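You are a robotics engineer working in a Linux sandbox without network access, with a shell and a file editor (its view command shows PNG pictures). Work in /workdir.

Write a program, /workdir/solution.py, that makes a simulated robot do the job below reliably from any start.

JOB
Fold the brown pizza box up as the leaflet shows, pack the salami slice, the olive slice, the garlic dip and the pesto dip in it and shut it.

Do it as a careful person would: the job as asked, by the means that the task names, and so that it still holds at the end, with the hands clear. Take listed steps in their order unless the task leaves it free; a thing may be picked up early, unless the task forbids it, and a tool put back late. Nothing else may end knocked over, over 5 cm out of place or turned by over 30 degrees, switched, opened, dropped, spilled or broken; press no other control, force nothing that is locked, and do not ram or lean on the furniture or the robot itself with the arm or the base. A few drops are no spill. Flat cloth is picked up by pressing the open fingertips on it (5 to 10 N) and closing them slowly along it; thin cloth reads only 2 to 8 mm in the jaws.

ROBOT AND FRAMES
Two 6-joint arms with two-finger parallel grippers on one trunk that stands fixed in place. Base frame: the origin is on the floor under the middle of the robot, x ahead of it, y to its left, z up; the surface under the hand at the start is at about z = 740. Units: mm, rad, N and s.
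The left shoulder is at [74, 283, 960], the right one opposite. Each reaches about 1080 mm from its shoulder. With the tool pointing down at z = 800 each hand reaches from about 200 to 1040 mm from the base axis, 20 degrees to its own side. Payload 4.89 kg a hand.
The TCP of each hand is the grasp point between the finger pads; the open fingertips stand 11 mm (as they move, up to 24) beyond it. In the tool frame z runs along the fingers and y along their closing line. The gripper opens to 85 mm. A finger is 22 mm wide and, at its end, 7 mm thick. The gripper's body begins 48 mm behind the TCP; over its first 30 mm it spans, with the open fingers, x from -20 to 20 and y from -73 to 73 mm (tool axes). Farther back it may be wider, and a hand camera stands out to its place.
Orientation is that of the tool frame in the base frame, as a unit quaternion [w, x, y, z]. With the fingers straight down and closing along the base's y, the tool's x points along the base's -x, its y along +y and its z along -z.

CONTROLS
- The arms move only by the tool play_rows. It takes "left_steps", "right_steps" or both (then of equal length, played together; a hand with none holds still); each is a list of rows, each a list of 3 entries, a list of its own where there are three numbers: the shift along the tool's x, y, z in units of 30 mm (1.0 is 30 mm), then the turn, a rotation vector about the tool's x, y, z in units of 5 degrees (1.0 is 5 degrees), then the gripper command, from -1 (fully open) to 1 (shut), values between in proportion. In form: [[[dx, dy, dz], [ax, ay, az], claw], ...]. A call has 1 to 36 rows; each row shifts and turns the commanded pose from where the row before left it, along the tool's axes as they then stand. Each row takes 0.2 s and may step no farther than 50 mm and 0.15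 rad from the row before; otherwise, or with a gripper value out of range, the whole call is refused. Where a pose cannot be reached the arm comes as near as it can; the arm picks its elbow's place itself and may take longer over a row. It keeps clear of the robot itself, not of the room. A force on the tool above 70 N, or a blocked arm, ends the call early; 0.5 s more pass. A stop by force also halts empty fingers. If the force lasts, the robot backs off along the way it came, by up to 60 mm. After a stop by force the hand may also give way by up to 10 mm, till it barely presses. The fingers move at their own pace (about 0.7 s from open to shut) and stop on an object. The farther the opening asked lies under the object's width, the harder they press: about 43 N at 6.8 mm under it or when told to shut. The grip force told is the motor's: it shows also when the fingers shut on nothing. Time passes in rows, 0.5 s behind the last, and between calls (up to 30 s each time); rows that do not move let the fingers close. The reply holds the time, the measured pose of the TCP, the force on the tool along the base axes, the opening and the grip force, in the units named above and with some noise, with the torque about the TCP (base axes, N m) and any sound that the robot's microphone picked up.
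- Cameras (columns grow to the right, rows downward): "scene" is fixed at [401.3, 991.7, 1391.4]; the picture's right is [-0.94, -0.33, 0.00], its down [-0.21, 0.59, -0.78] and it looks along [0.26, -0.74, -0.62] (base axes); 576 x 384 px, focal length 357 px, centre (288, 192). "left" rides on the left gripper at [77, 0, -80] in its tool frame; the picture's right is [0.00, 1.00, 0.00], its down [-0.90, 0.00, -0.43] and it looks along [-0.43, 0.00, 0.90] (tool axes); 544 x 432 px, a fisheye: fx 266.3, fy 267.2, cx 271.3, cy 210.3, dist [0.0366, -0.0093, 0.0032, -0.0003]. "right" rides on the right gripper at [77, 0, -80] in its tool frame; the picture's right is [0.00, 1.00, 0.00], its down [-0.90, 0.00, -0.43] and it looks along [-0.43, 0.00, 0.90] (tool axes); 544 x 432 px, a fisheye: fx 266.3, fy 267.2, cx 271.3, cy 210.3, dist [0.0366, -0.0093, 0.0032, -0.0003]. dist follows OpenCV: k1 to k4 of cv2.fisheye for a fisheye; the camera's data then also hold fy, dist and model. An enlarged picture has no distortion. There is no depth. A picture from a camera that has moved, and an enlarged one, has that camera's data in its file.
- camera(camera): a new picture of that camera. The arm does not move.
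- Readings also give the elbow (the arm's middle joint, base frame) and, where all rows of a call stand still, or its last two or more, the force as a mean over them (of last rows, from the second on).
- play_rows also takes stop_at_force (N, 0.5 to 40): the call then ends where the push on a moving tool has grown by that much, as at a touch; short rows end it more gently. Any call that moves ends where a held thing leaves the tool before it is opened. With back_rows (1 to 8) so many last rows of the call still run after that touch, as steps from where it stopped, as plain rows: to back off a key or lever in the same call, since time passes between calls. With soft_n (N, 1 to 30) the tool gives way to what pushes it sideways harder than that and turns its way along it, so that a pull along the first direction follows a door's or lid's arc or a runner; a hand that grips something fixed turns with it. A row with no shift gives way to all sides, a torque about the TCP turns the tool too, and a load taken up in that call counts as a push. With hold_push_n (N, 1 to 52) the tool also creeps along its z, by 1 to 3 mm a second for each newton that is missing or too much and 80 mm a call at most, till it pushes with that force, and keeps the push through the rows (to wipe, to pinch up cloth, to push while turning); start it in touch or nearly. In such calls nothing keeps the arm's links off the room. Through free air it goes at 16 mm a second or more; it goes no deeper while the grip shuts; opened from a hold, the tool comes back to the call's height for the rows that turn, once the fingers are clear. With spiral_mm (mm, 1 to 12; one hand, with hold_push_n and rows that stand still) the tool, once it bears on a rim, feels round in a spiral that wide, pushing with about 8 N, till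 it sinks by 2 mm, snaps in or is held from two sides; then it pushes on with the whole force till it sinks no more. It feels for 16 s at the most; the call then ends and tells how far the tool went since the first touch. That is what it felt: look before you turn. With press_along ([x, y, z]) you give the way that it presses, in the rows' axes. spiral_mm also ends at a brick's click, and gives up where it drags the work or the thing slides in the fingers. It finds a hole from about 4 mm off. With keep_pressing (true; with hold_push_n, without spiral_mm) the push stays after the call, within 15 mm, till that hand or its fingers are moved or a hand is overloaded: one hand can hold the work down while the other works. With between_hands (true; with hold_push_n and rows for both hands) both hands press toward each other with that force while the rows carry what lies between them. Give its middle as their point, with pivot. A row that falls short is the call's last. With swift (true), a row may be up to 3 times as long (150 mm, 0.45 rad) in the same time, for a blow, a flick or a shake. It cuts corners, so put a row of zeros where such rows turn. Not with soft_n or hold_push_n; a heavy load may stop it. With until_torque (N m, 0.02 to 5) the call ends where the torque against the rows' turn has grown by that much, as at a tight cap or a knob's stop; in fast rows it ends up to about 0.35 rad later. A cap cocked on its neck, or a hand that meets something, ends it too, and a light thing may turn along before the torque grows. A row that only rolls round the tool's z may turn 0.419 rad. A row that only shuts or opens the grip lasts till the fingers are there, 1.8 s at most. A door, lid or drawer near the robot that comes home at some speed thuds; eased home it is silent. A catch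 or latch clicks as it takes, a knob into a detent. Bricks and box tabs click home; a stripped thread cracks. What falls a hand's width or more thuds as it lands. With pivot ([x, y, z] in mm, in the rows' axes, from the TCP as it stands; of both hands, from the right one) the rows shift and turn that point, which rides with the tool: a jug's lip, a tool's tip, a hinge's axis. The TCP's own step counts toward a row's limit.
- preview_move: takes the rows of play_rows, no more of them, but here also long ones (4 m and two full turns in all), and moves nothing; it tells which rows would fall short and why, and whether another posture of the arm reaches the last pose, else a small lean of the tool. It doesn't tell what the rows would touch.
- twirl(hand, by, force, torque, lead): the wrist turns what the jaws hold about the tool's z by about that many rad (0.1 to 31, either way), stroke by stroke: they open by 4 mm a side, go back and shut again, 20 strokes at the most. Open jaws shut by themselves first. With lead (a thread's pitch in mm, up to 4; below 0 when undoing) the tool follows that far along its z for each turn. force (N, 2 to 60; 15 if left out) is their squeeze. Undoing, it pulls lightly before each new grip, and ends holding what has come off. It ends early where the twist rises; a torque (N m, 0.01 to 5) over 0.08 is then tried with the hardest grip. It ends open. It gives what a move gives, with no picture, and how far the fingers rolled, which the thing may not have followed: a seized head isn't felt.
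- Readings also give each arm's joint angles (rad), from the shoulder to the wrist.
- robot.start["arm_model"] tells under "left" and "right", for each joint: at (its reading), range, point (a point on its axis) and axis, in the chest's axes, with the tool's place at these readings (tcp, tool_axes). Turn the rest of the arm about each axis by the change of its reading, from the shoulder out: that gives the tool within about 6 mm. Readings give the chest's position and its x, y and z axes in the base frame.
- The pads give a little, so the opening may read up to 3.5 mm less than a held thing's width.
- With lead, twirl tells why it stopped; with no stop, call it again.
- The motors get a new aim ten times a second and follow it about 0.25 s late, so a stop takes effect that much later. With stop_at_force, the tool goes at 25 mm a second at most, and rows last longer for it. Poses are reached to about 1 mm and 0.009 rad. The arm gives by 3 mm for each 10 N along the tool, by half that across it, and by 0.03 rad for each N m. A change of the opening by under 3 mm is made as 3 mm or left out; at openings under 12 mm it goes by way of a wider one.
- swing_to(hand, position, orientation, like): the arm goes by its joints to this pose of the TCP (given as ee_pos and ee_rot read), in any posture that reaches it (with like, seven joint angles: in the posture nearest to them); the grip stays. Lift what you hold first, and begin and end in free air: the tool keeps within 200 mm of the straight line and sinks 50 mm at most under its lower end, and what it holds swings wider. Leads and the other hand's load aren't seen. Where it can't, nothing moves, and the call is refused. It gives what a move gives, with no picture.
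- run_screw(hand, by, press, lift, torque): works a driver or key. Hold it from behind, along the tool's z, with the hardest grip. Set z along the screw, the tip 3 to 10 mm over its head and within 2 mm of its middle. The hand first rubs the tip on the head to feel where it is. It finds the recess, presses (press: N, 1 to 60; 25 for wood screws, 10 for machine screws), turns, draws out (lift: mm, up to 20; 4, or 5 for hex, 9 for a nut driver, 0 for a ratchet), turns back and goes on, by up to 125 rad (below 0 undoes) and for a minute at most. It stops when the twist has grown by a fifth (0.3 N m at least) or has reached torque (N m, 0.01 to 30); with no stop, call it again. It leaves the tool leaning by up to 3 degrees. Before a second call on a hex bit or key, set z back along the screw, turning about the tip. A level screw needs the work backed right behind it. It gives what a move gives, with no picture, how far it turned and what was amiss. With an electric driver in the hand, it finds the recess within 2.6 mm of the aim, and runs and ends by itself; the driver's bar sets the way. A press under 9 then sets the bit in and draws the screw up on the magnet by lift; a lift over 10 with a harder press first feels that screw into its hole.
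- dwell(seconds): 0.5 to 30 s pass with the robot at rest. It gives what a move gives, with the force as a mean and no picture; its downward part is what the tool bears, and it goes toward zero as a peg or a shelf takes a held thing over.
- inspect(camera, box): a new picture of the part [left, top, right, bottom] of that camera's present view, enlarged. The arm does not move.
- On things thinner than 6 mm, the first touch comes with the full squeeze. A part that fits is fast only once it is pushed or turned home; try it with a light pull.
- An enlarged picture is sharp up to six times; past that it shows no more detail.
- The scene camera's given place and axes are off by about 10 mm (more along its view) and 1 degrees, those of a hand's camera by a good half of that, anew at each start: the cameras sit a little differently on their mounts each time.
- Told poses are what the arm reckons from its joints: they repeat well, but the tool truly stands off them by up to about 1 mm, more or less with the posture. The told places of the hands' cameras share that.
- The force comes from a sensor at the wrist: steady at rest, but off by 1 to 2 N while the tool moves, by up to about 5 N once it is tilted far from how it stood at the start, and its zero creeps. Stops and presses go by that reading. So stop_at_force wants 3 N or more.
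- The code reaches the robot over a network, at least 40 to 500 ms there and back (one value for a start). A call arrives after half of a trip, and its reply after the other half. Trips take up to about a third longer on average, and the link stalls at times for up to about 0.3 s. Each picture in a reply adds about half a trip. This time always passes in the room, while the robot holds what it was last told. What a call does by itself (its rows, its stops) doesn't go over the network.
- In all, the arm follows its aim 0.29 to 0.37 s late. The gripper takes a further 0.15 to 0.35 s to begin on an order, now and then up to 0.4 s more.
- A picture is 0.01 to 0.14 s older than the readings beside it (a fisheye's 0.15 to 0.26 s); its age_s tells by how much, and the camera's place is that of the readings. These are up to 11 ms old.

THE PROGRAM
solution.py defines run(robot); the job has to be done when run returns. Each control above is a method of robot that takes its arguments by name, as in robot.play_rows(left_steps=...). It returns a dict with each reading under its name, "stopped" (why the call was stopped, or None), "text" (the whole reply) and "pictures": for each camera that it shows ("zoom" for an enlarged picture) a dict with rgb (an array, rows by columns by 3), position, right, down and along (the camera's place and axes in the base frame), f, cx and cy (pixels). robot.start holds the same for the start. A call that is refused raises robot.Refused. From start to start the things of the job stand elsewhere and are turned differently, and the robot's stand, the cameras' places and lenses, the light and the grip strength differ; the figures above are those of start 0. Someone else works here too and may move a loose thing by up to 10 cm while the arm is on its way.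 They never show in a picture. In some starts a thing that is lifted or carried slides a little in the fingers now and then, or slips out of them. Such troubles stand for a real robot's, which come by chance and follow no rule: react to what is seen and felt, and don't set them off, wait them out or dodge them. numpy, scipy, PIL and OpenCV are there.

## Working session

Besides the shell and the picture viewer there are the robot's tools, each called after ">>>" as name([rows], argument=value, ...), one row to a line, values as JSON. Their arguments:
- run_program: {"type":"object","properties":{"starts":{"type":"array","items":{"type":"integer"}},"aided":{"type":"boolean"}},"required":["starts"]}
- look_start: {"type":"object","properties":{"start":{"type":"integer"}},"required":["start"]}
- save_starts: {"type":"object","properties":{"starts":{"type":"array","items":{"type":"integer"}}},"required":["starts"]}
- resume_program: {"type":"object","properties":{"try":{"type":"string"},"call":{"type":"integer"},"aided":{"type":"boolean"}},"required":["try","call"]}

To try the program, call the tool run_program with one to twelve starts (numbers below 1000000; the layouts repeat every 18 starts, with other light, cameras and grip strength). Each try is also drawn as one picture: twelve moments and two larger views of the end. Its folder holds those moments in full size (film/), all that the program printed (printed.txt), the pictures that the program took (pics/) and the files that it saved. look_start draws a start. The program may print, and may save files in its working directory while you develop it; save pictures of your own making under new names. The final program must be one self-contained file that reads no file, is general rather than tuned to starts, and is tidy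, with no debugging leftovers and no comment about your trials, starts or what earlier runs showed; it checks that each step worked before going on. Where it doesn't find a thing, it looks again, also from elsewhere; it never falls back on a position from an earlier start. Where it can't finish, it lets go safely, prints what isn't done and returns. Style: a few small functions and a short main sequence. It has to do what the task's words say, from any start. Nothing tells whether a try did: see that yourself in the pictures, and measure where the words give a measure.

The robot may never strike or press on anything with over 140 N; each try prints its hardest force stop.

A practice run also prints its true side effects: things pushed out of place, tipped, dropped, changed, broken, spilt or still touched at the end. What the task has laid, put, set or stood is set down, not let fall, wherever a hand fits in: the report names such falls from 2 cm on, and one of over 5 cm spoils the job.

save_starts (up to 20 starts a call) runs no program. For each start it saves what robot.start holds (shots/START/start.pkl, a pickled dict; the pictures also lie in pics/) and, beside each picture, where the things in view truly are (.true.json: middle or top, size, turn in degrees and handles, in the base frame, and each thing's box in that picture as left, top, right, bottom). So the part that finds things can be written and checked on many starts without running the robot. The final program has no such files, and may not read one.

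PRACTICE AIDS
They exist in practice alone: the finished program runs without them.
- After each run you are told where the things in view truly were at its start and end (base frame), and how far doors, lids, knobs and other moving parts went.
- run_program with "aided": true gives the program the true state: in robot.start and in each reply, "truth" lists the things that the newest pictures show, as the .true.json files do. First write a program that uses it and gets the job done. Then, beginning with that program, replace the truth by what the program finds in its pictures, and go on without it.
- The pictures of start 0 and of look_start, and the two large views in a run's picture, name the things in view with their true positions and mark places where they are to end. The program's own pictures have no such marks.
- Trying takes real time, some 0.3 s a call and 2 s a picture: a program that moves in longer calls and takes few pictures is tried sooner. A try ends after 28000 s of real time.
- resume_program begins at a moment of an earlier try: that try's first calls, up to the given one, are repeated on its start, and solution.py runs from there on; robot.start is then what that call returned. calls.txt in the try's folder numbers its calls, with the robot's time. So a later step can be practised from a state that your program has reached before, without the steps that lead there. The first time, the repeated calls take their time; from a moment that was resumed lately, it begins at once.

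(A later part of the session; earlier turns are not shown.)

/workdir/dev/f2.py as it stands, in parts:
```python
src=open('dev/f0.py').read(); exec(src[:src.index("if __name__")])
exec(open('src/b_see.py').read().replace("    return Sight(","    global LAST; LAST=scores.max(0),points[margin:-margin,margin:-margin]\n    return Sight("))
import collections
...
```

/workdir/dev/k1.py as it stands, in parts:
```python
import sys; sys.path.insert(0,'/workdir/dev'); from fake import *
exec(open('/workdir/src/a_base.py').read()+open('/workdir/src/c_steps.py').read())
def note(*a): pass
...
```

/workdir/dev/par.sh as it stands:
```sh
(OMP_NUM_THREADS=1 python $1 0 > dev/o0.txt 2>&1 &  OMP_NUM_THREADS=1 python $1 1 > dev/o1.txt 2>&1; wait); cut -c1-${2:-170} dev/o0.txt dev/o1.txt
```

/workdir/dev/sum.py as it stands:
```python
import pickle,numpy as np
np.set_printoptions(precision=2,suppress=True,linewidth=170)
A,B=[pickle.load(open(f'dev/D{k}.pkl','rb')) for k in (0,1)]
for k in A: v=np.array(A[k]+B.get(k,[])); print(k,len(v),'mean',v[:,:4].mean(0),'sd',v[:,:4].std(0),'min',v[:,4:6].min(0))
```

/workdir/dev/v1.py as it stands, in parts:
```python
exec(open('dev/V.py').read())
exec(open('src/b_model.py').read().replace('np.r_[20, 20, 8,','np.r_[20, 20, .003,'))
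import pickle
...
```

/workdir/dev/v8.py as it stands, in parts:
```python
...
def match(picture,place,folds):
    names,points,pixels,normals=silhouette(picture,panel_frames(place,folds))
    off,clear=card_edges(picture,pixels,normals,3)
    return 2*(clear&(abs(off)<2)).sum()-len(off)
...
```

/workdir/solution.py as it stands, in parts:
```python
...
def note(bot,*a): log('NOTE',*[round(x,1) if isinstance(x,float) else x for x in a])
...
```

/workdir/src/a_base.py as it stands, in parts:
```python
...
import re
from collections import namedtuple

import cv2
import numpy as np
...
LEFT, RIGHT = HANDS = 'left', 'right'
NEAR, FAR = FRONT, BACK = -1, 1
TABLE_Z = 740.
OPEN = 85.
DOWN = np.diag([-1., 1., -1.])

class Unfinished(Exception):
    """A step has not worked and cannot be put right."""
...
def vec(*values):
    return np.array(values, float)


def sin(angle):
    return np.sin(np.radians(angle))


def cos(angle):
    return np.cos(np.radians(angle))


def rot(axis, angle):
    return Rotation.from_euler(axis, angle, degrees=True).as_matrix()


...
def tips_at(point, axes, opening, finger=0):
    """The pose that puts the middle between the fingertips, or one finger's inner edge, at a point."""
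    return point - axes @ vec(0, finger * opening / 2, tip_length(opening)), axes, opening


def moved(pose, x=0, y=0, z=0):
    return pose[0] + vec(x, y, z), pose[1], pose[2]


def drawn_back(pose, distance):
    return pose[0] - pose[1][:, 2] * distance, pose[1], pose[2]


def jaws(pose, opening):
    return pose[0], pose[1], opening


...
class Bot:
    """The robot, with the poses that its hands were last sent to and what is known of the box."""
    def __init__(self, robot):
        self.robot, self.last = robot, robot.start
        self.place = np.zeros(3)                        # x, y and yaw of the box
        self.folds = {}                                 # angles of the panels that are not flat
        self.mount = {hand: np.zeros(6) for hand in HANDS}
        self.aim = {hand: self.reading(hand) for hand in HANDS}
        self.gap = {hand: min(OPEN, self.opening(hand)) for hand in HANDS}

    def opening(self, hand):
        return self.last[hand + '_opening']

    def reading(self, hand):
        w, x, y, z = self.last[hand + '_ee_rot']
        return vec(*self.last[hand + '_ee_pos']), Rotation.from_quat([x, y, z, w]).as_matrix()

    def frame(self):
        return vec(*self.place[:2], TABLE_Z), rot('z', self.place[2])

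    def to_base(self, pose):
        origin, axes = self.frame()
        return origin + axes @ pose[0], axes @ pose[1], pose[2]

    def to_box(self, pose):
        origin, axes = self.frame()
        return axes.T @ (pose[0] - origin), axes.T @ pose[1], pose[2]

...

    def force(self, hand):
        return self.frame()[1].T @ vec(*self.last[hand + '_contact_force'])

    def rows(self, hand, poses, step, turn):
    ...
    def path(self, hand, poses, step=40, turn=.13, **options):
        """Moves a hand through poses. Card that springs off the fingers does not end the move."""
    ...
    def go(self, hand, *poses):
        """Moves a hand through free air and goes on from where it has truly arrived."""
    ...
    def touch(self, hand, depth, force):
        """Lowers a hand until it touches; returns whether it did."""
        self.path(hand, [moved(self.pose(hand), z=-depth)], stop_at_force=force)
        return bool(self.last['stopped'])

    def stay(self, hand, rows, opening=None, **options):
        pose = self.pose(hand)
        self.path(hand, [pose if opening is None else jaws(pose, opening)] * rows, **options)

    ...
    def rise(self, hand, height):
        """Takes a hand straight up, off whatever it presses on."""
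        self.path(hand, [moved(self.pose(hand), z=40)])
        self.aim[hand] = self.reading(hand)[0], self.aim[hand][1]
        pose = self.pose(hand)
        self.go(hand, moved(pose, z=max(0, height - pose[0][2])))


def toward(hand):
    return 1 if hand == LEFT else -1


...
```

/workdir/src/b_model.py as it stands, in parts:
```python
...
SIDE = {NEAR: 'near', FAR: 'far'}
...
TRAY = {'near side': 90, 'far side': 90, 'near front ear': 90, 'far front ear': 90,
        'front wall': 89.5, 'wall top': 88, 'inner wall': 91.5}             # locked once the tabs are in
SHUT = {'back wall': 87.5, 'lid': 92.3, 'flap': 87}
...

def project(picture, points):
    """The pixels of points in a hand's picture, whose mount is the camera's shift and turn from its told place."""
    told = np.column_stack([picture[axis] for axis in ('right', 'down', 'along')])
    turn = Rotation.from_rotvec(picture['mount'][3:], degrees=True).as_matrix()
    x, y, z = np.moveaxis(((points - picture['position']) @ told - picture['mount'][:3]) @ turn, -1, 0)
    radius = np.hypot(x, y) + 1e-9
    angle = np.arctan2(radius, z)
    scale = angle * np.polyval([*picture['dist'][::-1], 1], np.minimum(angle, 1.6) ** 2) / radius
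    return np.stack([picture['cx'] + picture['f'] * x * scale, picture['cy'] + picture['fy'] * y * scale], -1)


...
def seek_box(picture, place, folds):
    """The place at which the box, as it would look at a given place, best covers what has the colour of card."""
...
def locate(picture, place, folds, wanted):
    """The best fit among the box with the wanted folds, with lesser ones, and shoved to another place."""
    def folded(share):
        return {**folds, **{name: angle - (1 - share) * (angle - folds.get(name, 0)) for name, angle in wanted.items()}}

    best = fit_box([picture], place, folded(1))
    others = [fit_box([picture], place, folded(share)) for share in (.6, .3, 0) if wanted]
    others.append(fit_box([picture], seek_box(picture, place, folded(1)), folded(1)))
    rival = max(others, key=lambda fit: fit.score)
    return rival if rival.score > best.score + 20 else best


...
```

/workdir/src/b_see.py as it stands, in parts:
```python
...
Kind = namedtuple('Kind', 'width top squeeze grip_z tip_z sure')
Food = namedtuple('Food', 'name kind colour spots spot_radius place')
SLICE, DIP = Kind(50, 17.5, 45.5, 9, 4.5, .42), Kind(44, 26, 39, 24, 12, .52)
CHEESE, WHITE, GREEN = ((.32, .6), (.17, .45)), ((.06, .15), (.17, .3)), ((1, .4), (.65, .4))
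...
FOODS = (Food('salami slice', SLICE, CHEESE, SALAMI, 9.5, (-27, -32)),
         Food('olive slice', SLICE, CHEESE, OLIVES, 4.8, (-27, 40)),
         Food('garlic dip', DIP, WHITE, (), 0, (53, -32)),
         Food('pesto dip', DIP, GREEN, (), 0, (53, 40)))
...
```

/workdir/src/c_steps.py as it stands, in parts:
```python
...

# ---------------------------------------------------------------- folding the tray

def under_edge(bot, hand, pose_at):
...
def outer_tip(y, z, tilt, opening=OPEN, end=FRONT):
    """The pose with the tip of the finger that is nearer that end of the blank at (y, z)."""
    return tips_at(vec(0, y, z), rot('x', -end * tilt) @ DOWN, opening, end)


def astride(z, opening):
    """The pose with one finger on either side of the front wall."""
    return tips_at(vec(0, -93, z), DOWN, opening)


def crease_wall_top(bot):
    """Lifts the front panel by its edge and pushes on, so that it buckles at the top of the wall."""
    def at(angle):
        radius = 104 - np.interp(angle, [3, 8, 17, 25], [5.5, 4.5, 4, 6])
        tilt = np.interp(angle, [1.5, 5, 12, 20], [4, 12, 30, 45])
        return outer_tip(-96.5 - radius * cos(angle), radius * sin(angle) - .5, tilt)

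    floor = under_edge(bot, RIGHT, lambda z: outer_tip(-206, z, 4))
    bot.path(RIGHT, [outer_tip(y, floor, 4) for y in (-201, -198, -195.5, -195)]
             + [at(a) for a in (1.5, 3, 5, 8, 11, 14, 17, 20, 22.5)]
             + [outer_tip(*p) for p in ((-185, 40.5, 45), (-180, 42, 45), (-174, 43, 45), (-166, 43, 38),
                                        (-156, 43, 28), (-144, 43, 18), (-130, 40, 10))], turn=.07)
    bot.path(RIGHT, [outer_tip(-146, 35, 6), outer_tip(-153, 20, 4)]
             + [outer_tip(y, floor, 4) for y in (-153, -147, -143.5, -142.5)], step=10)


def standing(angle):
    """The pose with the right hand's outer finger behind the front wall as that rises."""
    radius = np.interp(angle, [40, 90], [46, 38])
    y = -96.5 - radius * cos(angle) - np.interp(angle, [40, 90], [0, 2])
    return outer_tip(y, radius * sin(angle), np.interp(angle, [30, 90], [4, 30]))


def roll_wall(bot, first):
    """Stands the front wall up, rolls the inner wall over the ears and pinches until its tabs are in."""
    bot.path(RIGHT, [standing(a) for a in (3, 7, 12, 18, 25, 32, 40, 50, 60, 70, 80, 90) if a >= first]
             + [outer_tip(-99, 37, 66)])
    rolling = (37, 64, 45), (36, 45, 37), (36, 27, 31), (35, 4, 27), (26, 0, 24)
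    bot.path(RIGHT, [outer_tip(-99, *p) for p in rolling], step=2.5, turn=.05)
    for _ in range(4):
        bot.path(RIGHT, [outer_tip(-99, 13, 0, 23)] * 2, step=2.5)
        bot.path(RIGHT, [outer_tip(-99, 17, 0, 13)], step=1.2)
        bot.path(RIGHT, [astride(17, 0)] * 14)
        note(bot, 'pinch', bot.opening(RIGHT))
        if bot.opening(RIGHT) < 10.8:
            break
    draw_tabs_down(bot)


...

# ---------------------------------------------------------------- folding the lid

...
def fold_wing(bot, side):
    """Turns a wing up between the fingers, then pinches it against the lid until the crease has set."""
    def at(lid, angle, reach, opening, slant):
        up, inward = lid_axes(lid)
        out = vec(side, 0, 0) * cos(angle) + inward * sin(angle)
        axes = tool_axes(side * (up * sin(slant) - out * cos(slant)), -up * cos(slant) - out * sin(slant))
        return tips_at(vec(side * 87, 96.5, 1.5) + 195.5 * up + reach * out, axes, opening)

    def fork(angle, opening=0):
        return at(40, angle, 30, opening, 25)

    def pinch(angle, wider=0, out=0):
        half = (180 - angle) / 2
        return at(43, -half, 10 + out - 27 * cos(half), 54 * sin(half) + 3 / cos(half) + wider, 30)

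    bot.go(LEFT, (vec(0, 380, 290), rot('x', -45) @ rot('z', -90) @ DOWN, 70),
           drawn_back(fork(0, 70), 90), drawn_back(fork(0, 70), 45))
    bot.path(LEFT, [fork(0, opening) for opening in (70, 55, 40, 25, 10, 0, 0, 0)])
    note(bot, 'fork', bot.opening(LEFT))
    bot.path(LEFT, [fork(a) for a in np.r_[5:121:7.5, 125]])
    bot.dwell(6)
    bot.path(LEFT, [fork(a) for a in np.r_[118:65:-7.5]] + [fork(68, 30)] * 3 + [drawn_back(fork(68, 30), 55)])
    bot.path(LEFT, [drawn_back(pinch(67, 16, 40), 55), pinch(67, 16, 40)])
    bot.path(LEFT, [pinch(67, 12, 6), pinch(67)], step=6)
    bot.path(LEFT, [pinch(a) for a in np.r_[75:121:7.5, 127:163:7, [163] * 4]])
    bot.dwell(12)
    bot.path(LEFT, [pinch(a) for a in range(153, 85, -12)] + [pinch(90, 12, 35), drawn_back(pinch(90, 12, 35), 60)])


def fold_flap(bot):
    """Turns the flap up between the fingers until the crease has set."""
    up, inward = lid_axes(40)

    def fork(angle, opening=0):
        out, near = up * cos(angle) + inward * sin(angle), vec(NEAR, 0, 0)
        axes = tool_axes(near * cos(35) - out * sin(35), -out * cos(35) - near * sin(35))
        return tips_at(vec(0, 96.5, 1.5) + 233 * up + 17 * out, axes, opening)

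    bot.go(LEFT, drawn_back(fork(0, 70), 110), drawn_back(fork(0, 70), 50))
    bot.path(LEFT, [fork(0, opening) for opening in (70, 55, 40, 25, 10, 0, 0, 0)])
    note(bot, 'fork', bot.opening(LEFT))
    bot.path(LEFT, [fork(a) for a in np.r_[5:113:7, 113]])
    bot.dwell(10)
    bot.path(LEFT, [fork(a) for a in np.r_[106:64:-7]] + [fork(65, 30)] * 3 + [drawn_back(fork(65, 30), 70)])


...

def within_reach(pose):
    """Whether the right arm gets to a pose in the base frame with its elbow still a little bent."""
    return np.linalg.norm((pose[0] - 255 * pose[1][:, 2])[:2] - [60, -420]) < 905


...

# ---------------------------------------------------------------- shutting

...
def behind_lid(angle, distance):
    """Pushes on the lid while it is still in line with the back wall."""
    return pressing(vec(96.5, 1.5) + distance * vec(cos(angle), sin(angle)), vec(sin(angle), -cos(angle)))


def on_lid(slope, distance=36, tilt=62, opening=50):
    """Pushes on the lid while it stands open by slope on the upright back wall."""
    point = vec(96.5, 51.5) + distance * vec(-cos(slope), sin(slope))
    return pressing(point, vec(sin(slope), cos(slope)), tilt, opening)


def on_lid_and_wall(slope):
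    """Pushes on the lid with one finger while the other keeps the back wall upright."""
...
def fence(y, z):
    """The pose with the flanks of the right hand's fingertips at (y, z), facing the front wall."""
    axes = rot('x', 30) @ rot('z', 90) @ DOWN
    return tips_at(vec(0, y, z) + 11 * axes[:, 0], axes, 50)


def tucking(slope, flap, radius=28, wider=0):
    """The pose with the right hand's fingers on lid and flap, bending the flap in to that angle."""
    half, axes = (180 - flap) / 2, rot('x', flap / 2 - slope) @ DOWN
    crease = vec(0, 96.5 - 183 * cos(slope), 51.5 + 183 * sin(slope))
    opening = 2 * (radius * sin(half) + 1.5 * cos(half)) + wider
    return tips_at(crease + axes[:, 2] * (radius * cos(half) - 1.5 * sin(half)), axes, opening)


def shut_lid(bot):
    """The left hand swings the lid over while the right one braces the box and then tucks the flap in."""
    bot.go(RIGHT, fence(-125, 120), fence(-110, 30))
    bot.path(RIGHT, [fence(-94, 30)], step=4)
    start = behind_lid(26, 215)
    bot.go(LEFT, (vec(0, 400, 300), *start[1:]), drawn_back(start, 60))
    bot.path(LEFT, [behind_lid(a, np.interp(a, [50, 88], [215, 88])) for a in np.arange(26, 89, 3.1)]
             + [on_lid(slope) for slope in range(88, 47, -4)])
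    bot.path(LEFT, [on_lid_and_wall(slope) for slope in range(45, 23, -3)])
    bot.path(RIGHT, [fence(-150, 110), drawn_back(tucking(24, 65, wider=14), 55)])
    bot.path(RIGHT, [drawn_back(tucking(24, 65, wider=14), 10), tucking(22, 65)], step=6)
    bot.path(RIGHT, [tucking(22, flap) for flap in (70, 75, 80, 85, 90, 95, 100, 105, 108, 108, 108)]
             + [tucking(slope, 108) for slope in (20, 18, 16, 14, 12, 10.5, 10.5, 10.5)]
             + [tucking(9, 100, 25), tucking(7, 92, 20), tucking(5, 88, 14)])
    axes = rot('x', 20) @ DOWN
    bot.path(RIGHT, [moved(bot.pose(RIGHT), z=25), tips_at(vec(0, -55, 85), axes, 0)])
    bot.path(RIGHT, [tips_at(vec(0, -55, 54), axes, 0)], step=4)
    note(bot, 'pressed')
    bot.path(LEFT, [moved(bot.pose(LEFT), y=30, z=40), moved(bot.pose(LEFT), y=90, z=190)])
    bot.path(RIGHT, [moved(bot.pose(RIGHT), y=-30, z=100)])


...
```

```bash
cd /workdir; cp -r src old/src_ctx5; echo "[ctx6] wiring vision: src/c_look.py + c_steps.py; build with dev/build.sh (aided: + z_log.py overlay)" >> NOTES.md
python - <<'E'
import re
a=open('src/a_base.py').read()
a=a[:a.index('\n\ndef toward(hand):')]
a=a.replace("TABLE_Z = 740.\n","TABLE_Z, BOARD_Z = 740., 750.\n")
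a=a.replace("""        self.place = np.zeros(3)                        # x, y and yaw of the box
""","""        self.edge = None                                # x of the table's near edge
        self.place = np.zeros(3)                        # x, y and yaw of the box
""")
a+='''
    def picture(self, hand, *poses):
        """Takes a hand through poses, lets it come to rest and returns what its camera sees."""
        self.go(hand, *poses, *[poses[-1] if poses else self.pose(hand)] * 2)
        return {**self.robot.camera(camera=hand)['pictures'][hand], 'mount': self.mount[hand]}
'''
open('src/a_base.py','w').write(a)

m=open('src/b_model.py').read()
m=m.replace("""    best = fit_box([picture], place, folded(1))
    others = [fit_box([picture], place, folded(share)) for share in (.6, .3, 0) if wanted]
    others.append(fit_box([picture], seek_box(picture, place, folded(1)), folded(1)))
    rival = max(others, key=lambda fit: fit.score)
    return rival if rival.score > best.score + 20 else best
""","""    others = [fit_box([picture], place, folded(share)) for share in (.6, .3, 0) if wanted]
    rival = best_of(*others, fit_box([picture], seek_box(picture, place, folded(1)), folded(1)))
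    fit = best_of(*(fit_box([picture], start, folded(1)) for start in (place, rival.place)))
    return rival if rival.score > fit.score + 20 else fit
""")
m=m.replace('''def project(picture, points):''','''def best_of(*matches):
    return max(matches, key=lambda match: match.score)


def project(picture, points):''')
open('src/b_model.py','w').write(m)
s=open('src/b_see.py').read()
s=s.replace("Kind(50, 17.5, 45.5, 9, 4.5, .42)","Kind(50, 17.5, 44.5, 9, 4.5, .42)")
open('src/b_see.py','w').write(s+'\n' if not s.endswith('\n') else s)
E
cat > src/c_look.py <<'E'

# ---------------------------------------------------------------- looking and holding

def toward(hand):
    return 1 if hand == LEFT else -1


def view(x, y, z, roll=0, lean=0):
    return vec(x, y, z), rot('z', roll) @ rot('y', -lean) @ DOWN, OPEN


def park(bot, hand):
    bot.rise(hand, 170)
    bot.go(hand, (vec(-80, 230 * toward(hand), 200), *bot.pose(hand)[1:]))


def look(bot, hand, wanted=None):
    """Finds the box anew, from other places if need be; returns whether it has the wanted folds."""
    wanted, seen = wanted or {}, False
    over_lid = hand == LEFT and 'back wall' in {**bot.folds, **wanted}
    pose = view(35, 110, 300) if over_lid else view(10, 150, 220) if hand == LEFT else view(10, -140, 200)
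    if bot.pose(hand)[0][2] < 100:
        bot.rise(hand, 130)
    here, place, folds = bot.pose(hand), bot.place, bot.folds
    way = [moved(here, z=max(0, 270 - here[0][2]))] if over_lid else []
    for x, y, z in (0, 0, 0), (-50, 25, 10), (-20, 50, 50):
        fit = locate(bot.picture(hand, *way, moved(pose, x, y * toward(hand), z)), place, folds, wanted)
        if fit.good:
            bot.place, bot.folds, seen = fit.place, fit.folds, True
            if all(abs(fit.folds[name] - angle) < 15 for name, angle in wanted.items()):
                return True
        way = []
    if not seen:
        raise Unfinished('the box is not to be seen in the shape that it should have')
    return False


def pin(bot, hand, opening):
    """Pins the base to the table with two spread fingertips, and has the other hand see that they are on it."""
    axes = rot('x', -25 * toward(hand)) @ rot('z', -90 * toward(hand)) @ DOWN
    pose = tips_at(vec(0, 50 if hand == LEFT else -35, 3), axes, opening)
    for _ in range(3):
        place = bot.place
        bot.go(hand, moved(pose, z=100), moved(pose, z=58))
        on_base = bot.touch(hand, 70, 5) and bot.pose(hand)[0][2] < pose[0][2] + 6
        if on_base:
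            bot.stay(hand, 5, hold_push_n=45, keep_pressing=True, press_along=(axes.T @ vec(0, 0, -1)).tolist())
        look(bot, RIGHT if hand == LEFT else LEFT)
        if on_base and np.linalg.norm((bot.place - place)[:2]) < 10:
            return
        bot.rise(hand, 170)
    raise Unfinished('the base cannot be held down')


def make_fold(bot, hand, wanted, fold, *arguments):
    """Makes a fold, looks at it with the same hand and makes it again where it has not taken."""
    for _ in range(3):
        fold(bot, *arguments)
        if look(bot, hand, wanted):
            return
    raise Unfinished(f'the {list(wanted)[-1]} will not stay folded')


# ---------------------------------------------------------------- placing the blank

def find_blank(bot):
    """Looks for the flat blank from where the left hand starts, and from farther out if need be."""
    start = bot.pose(LEFT)
    for x, y in (0, 0), (80, -40), (80, 80):
        picture = bot.picture(LEFT, moved(start, x, y))
        place = seek_box(picture, vec(*picture['position'][:2], 0) + [200, -50, 0], {})
        fit = fit_box([picture], place, {}, calibrate=True)
        if fit.good:
            bot.place = fit.place
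            return
    raise Unfinished('the box is not to be seen')


def calibrate(bot, hand, *views):
    """Learns from several views of the flat blank how a camera sits on its hand; returns the first picture."""
    for _ in range(3):
        pictures = [bot.picture(hand, pose) for pose in views]
        fit = fit_box(pictures, bot.place, {}, calibrate=True)
        fit = fit_box([{**picture, 'mount': fit.mount} for picture in pictures], fit.place, {}, calibrate=True)
        if fit.good:
            bot.place, bot.mount[hand] = fit.place, fit.mount
            return {**pictures[0], 'mount': fit.mount}
        bot.place = seek_box(pictures[-1], bot.place, {})
    raise Unfinished(f'the {hand} camera does not see the blank clearly')


def carried(bot, pose, goal, shares):
    """The poses of a hand that rides on the box while the box goes to the goal."""
    shift, turn = rot('z', -bot.place[2]) @ vec(*(goal - bot.place)[:2], 0), goal[2] - bot.place[2]
    return [(rot('z', turn * s) @ pose[0] + shift * s, rot('z', turn * s) @ pose[1], pose[2]) for s in shares]


def is_at(bot, goal, distance, angle):
    return np.all(np.abs(goal - bot.place) < [distance, distance, angle])


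def drag(bot, goal):
    """Slides the flat blank toward a place with one fingertip of each hand."""
    poses = {LEFT: tips_at(vec(-30, 200, 3), rot('z', -90) @ DOWN, 0),
             RIGHT: tips_at(vec(-60, -130, 3), rot('z', 10) @ rot('y', -25) @ DOWN, 0)}
    for hand in HANDS:
        bot.go(hand, moved(poses[hand], z=80), moved(poses[hand], z=30))
        bot.touch(hand, 40, 4)
    rows = {}
    for hand in HANDS:
        way = carried(bot, moved(bot.pose(hand), z=-4), goal, np.r_[0, 0, np.linspace(0, 1, 14), 1])
        rows[hand] = bot.rows(hand, way + [moved(way[-1], z=z) for z in (10, 40, 80, 120)], 50, .15)
    bot.play(rows)
    bot.place = goal


def place_blank(bot):
    """Brings the blank square to the table's edge, where both hands reach all round it."""
    find_blank(bot)
    picture = calibrate(bot, LEFT, view(-10, 90, 260, -bot.place[2]), view(0, 170, 220, 90), view(0, 0, 220, -90))
    bot.edge, limit = free_table(picture, bot.place)
    goal = vec(bot.edge + 105, max(limit + 238, 140), 0)
    for attempt in range(6):
        if is_at(bot, goal, 6 + attempt, 1.8 + attempt / 4):
            park(bot, LEFT)
            calibrate(bot, RIGHT, view(0, -160, 220, -90), view(0, -110, 220), view(-60, -30, 220, 90))
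            return
        drag(bot, vec(goal[0], max(goal[1], bot.place[1]), 0) if abs(bot.place[2]) > 8 else goal)
        look(bot, LEFT)
    raise Unfinished('the blank cannot be brought within reach')
E
python - <<'E'
c=open('/workdir/src/c_steps.py').read()
c=c[c.index('\n# ---------------------------------------------------------------- folding the tray'):]
def rep(a,b):
    global c
    assert c.count(a)==1,(c.count(a),a)
    c=c.replace(a,b)
def between(a,b,new):
    global c
    i=c.index(a); j=c.index(b,i) if b else len(c)
    c=c[:i]+new+c[j:]
rep("""             + [outer_tip(y, floor, 4) for y in (-153, -147, -143.5, -142.5)], step=10)
""","""             + [outer_tip(y, floor, 4) for y in (-153, -147, -143.5, -142.5)], step=10)
    if bot.lag(RIGHT)[2] > 5:                           # the inner finger rides on the folded edge: ease it down
        bot.path(RIGHT, [outer_tip(-143.5, floor, 7, 55), outer_tip(-142.5, floor, 4)], step=2, squeeze=5)
""")
rep("""        bot.path(RIGHT, [outer_tip(-143.5, floor, 7, 55), outer_tip(-142.5, floor, 4)], step=2, squeeze=5)
""","""        bot.path(RIGHT, [outer_tip(-143.5, floor, 5 + i, 75 - 10 * i) for i in (0, 1, 2, 2, 2, 2)], step=2)
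        bot.path(RIGHT, [outer_tip(y, floor, 4) for y in (-143.5, -142.5)], step=2)
""")
between("def roll_wall(bot, first):","# ---------------------------------------------------------------- folding the lid",'''def fold_front(bot):
    """Stands the front wall up, rolls the inner wall over the ears and pinches it home."""
    angles = 3, 7, 12, 18, 25, 32, 40, 50, 60, 70, 80, 90
    if bot.folds.get('front wall', 0) < 15:
        crease_wall_top(bot)
    else:
        bot.go(RIGHT, moved(standing(25), z=90))
        angles = angles[4:]
    bot.path(RIGHT, [standing(a) for a in angles] + [outer_tip(-99, 37, 66)])
    rolling = (37, 64, 45), (36, 45, 37), (36, 27, 31), (35, 4, 27), (26, 0, 24)
    bot.path(RIGHT, [outer_tip(-99, *p) for p in rolling], step=2.5, turn=.05)
    pinch_front(bot)


def pinch_front(bot):
    """Pinches the double wall flat, then lowers the fingers, which drags the tabs into their slots."""
    for _ in range(4):
        bot.path(RIGHT, [outer_tip(-99, 13, 0, 23)] * 2, step=2.5)
        bot.path(RIGHT, [outer_tip(-99, 17, 0, 13)], step=1.2)
        bot.path(RIGHT, [astride(17, 0)] * 14)
        if bot.opening(RIGHT) < 10.8:
            break
    bot.path(RIGHT, [astride(9, 0)] * 6, step=1.5)
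    bot.path(RIGHT, [astride(11, 40)] * 4 + [astride(75, 40)])


def seat_front(bot):
    """Presses on the top of the front wall, and pinches it again while it stands too high."""
    pose = tips_at(vec(0, -90, 60), rot('x', 5) @ rot('z', -90) @ DOWN, 0)
    for tries_left in 2, 1, 0:
        bot.go(RIGHT, moved(pose, z=20), pose)
        bot.touch(RIGHT, 15, 4)
        bot.stay(RIGHT, 10, hold_push_n=45)
        height = 60 + bot.reading(RIGHT)[0][2] - bot.to_base(pose)[0][2]
        bot.rise(RIGHT, 120)
        if height < 53.2 or not tries_left:
            return
        bot.go(RIGHT, astride(80, 30), astride(30, 30))
        pinch_front(bot)


def slide_tray(bot, goal):
    """Takes the tray by its front wall and slides it to the goal."""
    for _ in range(3):
        bot.go(RIGHT, astride(100, 36), astride(60, 36))
        if not bot.touch(RIGHT, 32, 5):
            bot.path(RIGHT, [astride(28, opening) for opening in (25, 15, 3, 3, 3)])
            if 8 < bot.opening(RIGHT) < 12:
                bot.path(RIGHT, carried(bot, bot.pose(RIGHT), goal, np.linspace(0, 1, 9)))
                bot.place = goal
            bot.stay(RIGHT, 4, 36)
        bot.rise(RIGHT, 120)
        look(bot, LEFT)
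        if is_at(bot, goal, 10, 3):
            return
    raise Unfinished('the tray cannot be turned on the table')


''')
rep("""    note(bot, 'fork', bot.opening(LEFT))
    bot.path(LEFT, [fork(a) for a in np.r_[5:121:7.5, 125]])
""","""    bot.path(LEFT, [fork(a) for a in np.r_[5:121:7.5, 125] if a > start])
""")
rep("""    bot.go(LEFT, (vec(0, 380, 290), rot('x', -45) @ rot('z', -90) @ DOWN, 70),
           drawn_back(fork(0, 70), 90), drawn_back(fork(0, 70), 45))
    bot.path(LEFT, [fork(0, opening) for opening in (70, 55, 40, 25, 10, 0, 0, 0)])
""","""    start = bot.folds.get(f'{SIDE[side]} wing', 0)
    bot.go(LEFT, (vec(0, 380, 290), rot('x', -45) @ rot('z', -90) @ DOWN, 70),
           drawn_back(fork(start, 70), 90), drawn_back(fork(start, 70), 45))
    bot.path(LEFT, [fork(start, opening) for opening in (70, 55, 40, 25, 10, 0, 0, 0)])
""")
rep("""    bot.go(LEFT, drawn_back(fork(0, 70), 110), drawn_back(fork(0, 70), 50))
    bot.path(LEFT, [fork(0, opening) for opening in (70, 55, 40, 25, 10, 0, 0, 0)])
    note(bot, 'fork', bot.opening(LEFT))
    bot.path(LEFT, [fork(a) for a in np.r_[5:113:7, 113]])
""","""    start = bot.folds.get('flap', 0)
    bot.go(LEFT, drawn_back(fork(start, 70), 110), drawn_back(fork(start, 70), 50))
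    bot.path(LEFT, [fork(start, opening) for opening in (70, 55, 40, 25, 10, 0, 0, 0)])
    bot.path(LEFT, [fork(a) for a in np.r_[5:113:7, 113] if a > start])
""")
between("def within_reach(pose):","# ---------------------------------------------------------------- shutting",'''def search(bot, food, middle, radius, views):
    """Looks for a thing round a point, from one place after another; returns None where it is not there."""
    for pose in views:
        sight = match_food(bot.picture(RIGHT, pose), food, middle, radius, np.arange(0, 360, 8), 2)
        if sight.score > food.kind.sure:
            return sight
    return None


def find_food(bot, food):
    """Where a thing stands on the board or the table beside the box."""
    middle = vec(bot.edge + 230, bot.place[1] - 310, BOARD_Z)
    views = [bot.to_box(moved(view(x, y, 230, lean=lean), *middle))
             for x, y, lean in ((-160, -20, 8), (0, -20, 8), (-100, -140, 15), (-130, 100, 15))]
    sight = search(bot, food, middle, 290, views)
    if sight is None:
        raise Unfinished(f'the {food.name} is not to be seen')
    return sight


def is_packed(bot, food):
    views = view(10, -20, 170, lean=15), view(-20, -40, 200, 30, 15), view(30, 0, 140, lean=20)
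    return search(bot, food, bot.frame()[0] + vec(0, 0, 3), 70, views) is not None


def within_reach(pose):
    """Whether the right arm gets to a pose in the base frame with its elbow still a little bent."""
    return np.linalg.norm((pose[0] - 255 * pose[1][:, 2])[:2] - RIGHT_ARM) < 905


def grasp(kind, foot, heading, lean, opening):
    """The pose in which the right hand holds a thing that stands on the point foot."""
    axes = rot('z', heading) @ rot('y', -lean) @ DOWN
    beyond = (kind.grip_z - kind.tip_z) / cos(lean)
    return jaws(tips_at(foot + vec(0, 0, kind.grip_z) + axes[:, 2] * beyond, axes, kind.width), opening)


def facing_away(direction, foot):
    """Of the two headings along a direction, the one that points away from the right arm."""
    bearing = np.degrees(np.arctan2(*(foot[:2] - RIGHT_ARM)[::-1]))
    return bearing if direction is None else bearing + (direction - bearing + 90) % 180 - 90


def plan_grasp(bot, food, sight, swing):
    """A heading and a lean of the hand that serve both to take a thing and to set it down, or None."""
    heading = facing_away(sight.yaw if food.spots else None, sight.foot)
    for heading in [heading] if food.spots else [heading + swing, heading]:
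        for lean in (15, 20, 24, 28) if food.spots else (15, 20, 24, 28, 32):
            if (within_reach(grasp(food.kind, sight.foot, heading, lean, 0))
                    and within_reach(bot.to_base(grasp(food.kind, vec(*food.place, 3), 0, lean, 0)))):
                return heading, lean
    return None


def pull_closer(bot, food, sight):
    """Hooks the fingertips behind a thing that lies too far out and draws it toward the robot."""
    heading = facing_away(sight.yaw + 90 if food.spots else None, sight.foot)
    out = vec(cos(heading), sin(heading), 0)
    pose = tips_at(sight.foot + 46 * out + vec(0, 0, 12.5), rot('z', heading) @ rot('y', -35) @ DOWN, 30)
    bot.go(RIGHT, moved(bot.to_box(pose), z=70), moved(bot.to_box(pose), z=25))
    if not bot.touch(RIGHT, 25, 4):
        bot.path(RIGHT, [bot.to_box(moved(pose, *(-distance * out))) for distance in (90, 82)], step=8)
    bot.rise(RIGHT, 120)


def is_held(bot, food, lean):
    """A dip keeps the jaws apart; a slice gives, so it has to be seen between the fingers."""
    if not food.spots:
        return bot.opening(RIGHT) > food.kind.squeeze + 2
    picture, (p, axes) = bot.picture(RIGHT), bot.reading(RIGHT)
    heading = np.degrees(np.arctan2(-axes[0, 1], axes[1, 1]))
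    foot = p - grasp(food.kind, vec(0, 0, 0), heading, lean, 0)[0]
    return match_food(picture, food, foot, 16, heading + vec(-4, 0, 4, 176, 180, 184), 1).score > .3


def take(bot, food, sight, heading, lean):
    """Picks a thing up after a last look from close by; returns whether the hand has it."""
    kind = food.kind
    pose = bot.to_box(grasp(kind, sight.foot, heading, lean, kind.width + 16))
    picture = bot.picture(RIGHT, moved(pose, z=110), moved(pose, z=32))
    close = best_of(*(match_food(picture, food, vec(*sight.foot[:2], z), 24, sight.yaw + np.arange(-12, 13, 3), 1)
                      for z in (TABLE_Z, BOARD_Z)))
    if close.score < .8 * kind.sure:
        return False
    pose = bot.to_box(grasp(kind, close.foot, heading + (close.yaw - sight.yaw) * bool(food.spots), lean, pose[2]))
    bot.go(RIGHT, moved(pose, z=32))
    if bot.touch(RIGHT, 32, 4):
        if bot.pose(RIGHT)[0][2] > pose[0][2] + 10:
            return False
        pose = moved(bot.pose(RIGHT), z=3)
    closed = jaws(pose, kind.squeeze)
    bot.path(RIGHT, [jaws(pose, kind.width + 4)] * 3 + [closed] * 4)
    bot.path(RIGHT, [moved(closed, z=15), moved(closed, z=TABLE_Z + 62 - close.foot[2])], step=15)
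    return is_held(bot, food, lean)


def put(bot, food, lean):
    """Carries the held thing over the wall and sets it down at its place in the box."""
    pose = grasp(food.kind, vec(*food.place, 3), 0, lean, food.kind.squeeze)
    bot.path(RIGHT, [moved(pose, z=59)], step=25)
    if is_held(bot, food, lean):
        bot.go(RIGHT, moved(pose, z=24))
        bot.touch(RIGHT, 25, 3)
        bot.stay(RIGHT, 4, food.kind.width + 4)


def pack_one(bot, food, may_pull):
    """Brings a thing into the box, unless it lies out of reach and may not yet be pulled closer."""
    for swing in 0, 0, 35, -35, 70, -70:
        sight = find_food(bot, food)
        plan = plan_grasp(bot, food, sight, swing)
        if plan is None and not may_pull:
            return
        if plan is None:
            pull_closer(bot, food, sight)
        elif take(bot, food, sight, *plan):
            put(bot, food, plan[1])
            bot.rise(RIGHT, 130)
            if is_packed(bot, food):
                return
        else:
            let_go(bot, RIGHT)


''')
between("def shut_lid(bot):",None,'''def swing_lid(bot):
    """The left hand swings the lid over while the right one braces the box."""
    bot.go(RIGHT, fence(-125, 120), fence(-110, 30))
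    bot.path(RIGHT, [fence(-94, 30)], step=4)
    start = behind_lid(26, 215)
    bot.go(LEFT, (vec(0, 400, 300), *start[1:]), drawn_back(start, 60))
    bot.path(LEFT, [behind_lid(a, np.interp(a, [50, 88], [215, 88])) for a in np.arange(26, 89, 3.1)]
             + [on_lid(slope) for slope in range(88, 47, -4)])
    bot.path(LEFT, [on_lid_and_wall(slope) for slope in range(45, 23, -3)])


def grip_crease(bot):
    """Sets the right hand's fingers astride the crease of the flap; returns whether they sit well."""
    for lower in 0, 2, -2:
        bot.path(RIGHT, [drawn_back(tucking(24, 65), 55)])
        bot.path(RIGHT, [drawn_back(tucking(24 - lower, 65), 10), tucking(22, 65)], step=6)
        if bot.opening(RIGHT) < 55 and bot.lag(RIGHT)[2] < 2.5:
            return True
    return False


def shut_lid(bot):
    """Swings the lid over, bends the flap in so that it passes behind the front wall and presses the lid home."""
    swing_lid(bot)
    bot.path(RIGHT, [fence(-150, 110)])
    if grip_crease(bot):
        bot.path(RIGHT, [tucking(22, flap) for flap in (70, 75, 80, 85, 90, 95, 100, 105, 108, 108, 108)]
                 + [tucking(slope, 108) for slope in (20, 18, 16, 14, 12, 10.5, 10.5, 10.5)]
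                 + [tucking(9, 100, 25), tucking(7, 92, 20), tucking(5, 88, 14)])
        axes = rot('x', 20) @ DOWN
        bot.path(RIGHT, [moved(bot.pose(RIGHT), z=25), tips_at(vec(0, -55, 85), axes, 0)])
        bot.path(RIGHT, [tips_at(vec(0, -55, 54), axes, 0)], step=4)
    bot.path(RIGHT, [moved(bot.pose(RIGHT), y=-30, z=100)])
    park(bot, RIGHT)
    bot.path(LEFT, [moved(bot.pose(LEFT), y=30, z=40), moved(bot.pose(LEFT), y=120, z=240)])
    bot.dwell(10)


# ---------------------------------------------------------------- the job

def fold_tray(bot):
    pin(bot, RIGHT, 30)
    for side, name in SIDE.items():
        make_fold(bot, LEFT, {f'{name} side': 82}, fold_side, side)
    park(bot, LEFT)
    park(bot, RIGHT)
    pin(bot, LEFT, 50)
    for side, name in SIDE.items():
        make_fold(bot, RIGHT, {f'{name} front ear': 85}, fold_ear, RIGHT, side, FRONT)
    for _ in range(3):
        make_fold(bot, RIGHT, TRAY, fold_front)
        seat_front(bot)
        if look(bot, RIGHT, TRAY):
            return bot.rise(LEFT, 170)
    raise Unfinished('the tabs of the front wall do not hold')


def fold_lid(bot):
    look(bot, LEFT)
    x, y, _ = bot.place                                 # turned so that the flap overhangs the table's edge
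    slide_tray(bot, vec(x - 6, max(y - 82, np.interp(x, [605, 755], [170, 135])), np.interp(x, [605, 755], [14, 20])))
    pin(bot, RIGHT, 50)
    for side, name in SIDE.items():
        make_fold(bot, LEFT, {f'{name} back ear': 85}, fold_ear, LEFT, side, BACK)
    make_fold(bot, LEFT, {'lid': 1, 'back wall': 37.5}, raise_lid)
    if bot.place[0] < 640:                              # too near the robot for the left arm to get round a wing
        bot.rise(RIGHT, 120)
        slide_tray(bot, vec(655, *bot.place[1:]))
        pin(bot, RIGHT, 50)
    for side, name in SIDE.items():
        make_fold(bot, LEFT, {f'{name} wing': 93}, fold_wing, side)
    make_fold(bot, LEFT, {'flap': 66}, fold_flap)
    bot.rise(RIGHT, 170)


def pack(bot):
    bot.go(LEFT, (vec(35, 250, 330), rot('x', -25) @ DOWN, OPEN))
    missing = FOODS
    for may_pull in False, True:
        for food in missing:
            pack_one(bot, food, may_pull)
        missing = [food for food in FOODS if not is_packed(bot, food)]
    if missing:
        raise Unfinished('not in the box: ' + ', '.join(food.name for food in missing))


def shut(bot):
    park(bot, RIGHT)
    look(bot, LEFT)
    make_fold(bot, RIGHT, SHUT, shut_lid)


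def run(robot):
    bot = Bot(robot)
    steps = [(place_blank, 'placing the blank'), (fold_tray, 'folding the tray'), (fold_lid, 'folding the lid'),
             (pack, 'packing the food'), (shut, 'shutting the box')]
    try:
        while steps:
            steps[0][0](bot)
            steps.pop(0)
    except (Unfinished, robot.Refused) as reason:
        for hand in HANDS:
            with suppress(Unfinished, robot.Refused):
                let_go(bot, hand)
        print(f'Stopped, as {reason}. Not done:', ', '.join(name for _, name in steps))
''')
open('/workdir/src/c_steps.py','w').write(c)
a=open('/workdir/src/a_base.py').read()
a=a.replace("from collections import namedtuple\n","from collections import namedtuple\nfrom contextlib import suppress\n")
a=a.replace("OPEN = 85.\n","RIGHT_ARM = 60, -420                                    # the middle of the right wrist's round of reach\nOPEN = 85.\n")
a=a.replace('''    def force(self, hand):
        return self.frame()[1].T @ vec(*self.last[hand + '_contact_force'])
''','''    def lag(self, hand):
        """How far a hand stands off the place that it was sent to."""
        return self.reading(hand)[0] - self.aim[hand][0]
''')
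open('/workdir/src/a_base.py','w').write(a)
l=open('/workdir/src/c_look.py').read()
l=l.replace('''def look(bot, hand, wanted=None):''','''def let_go(bot, hand):
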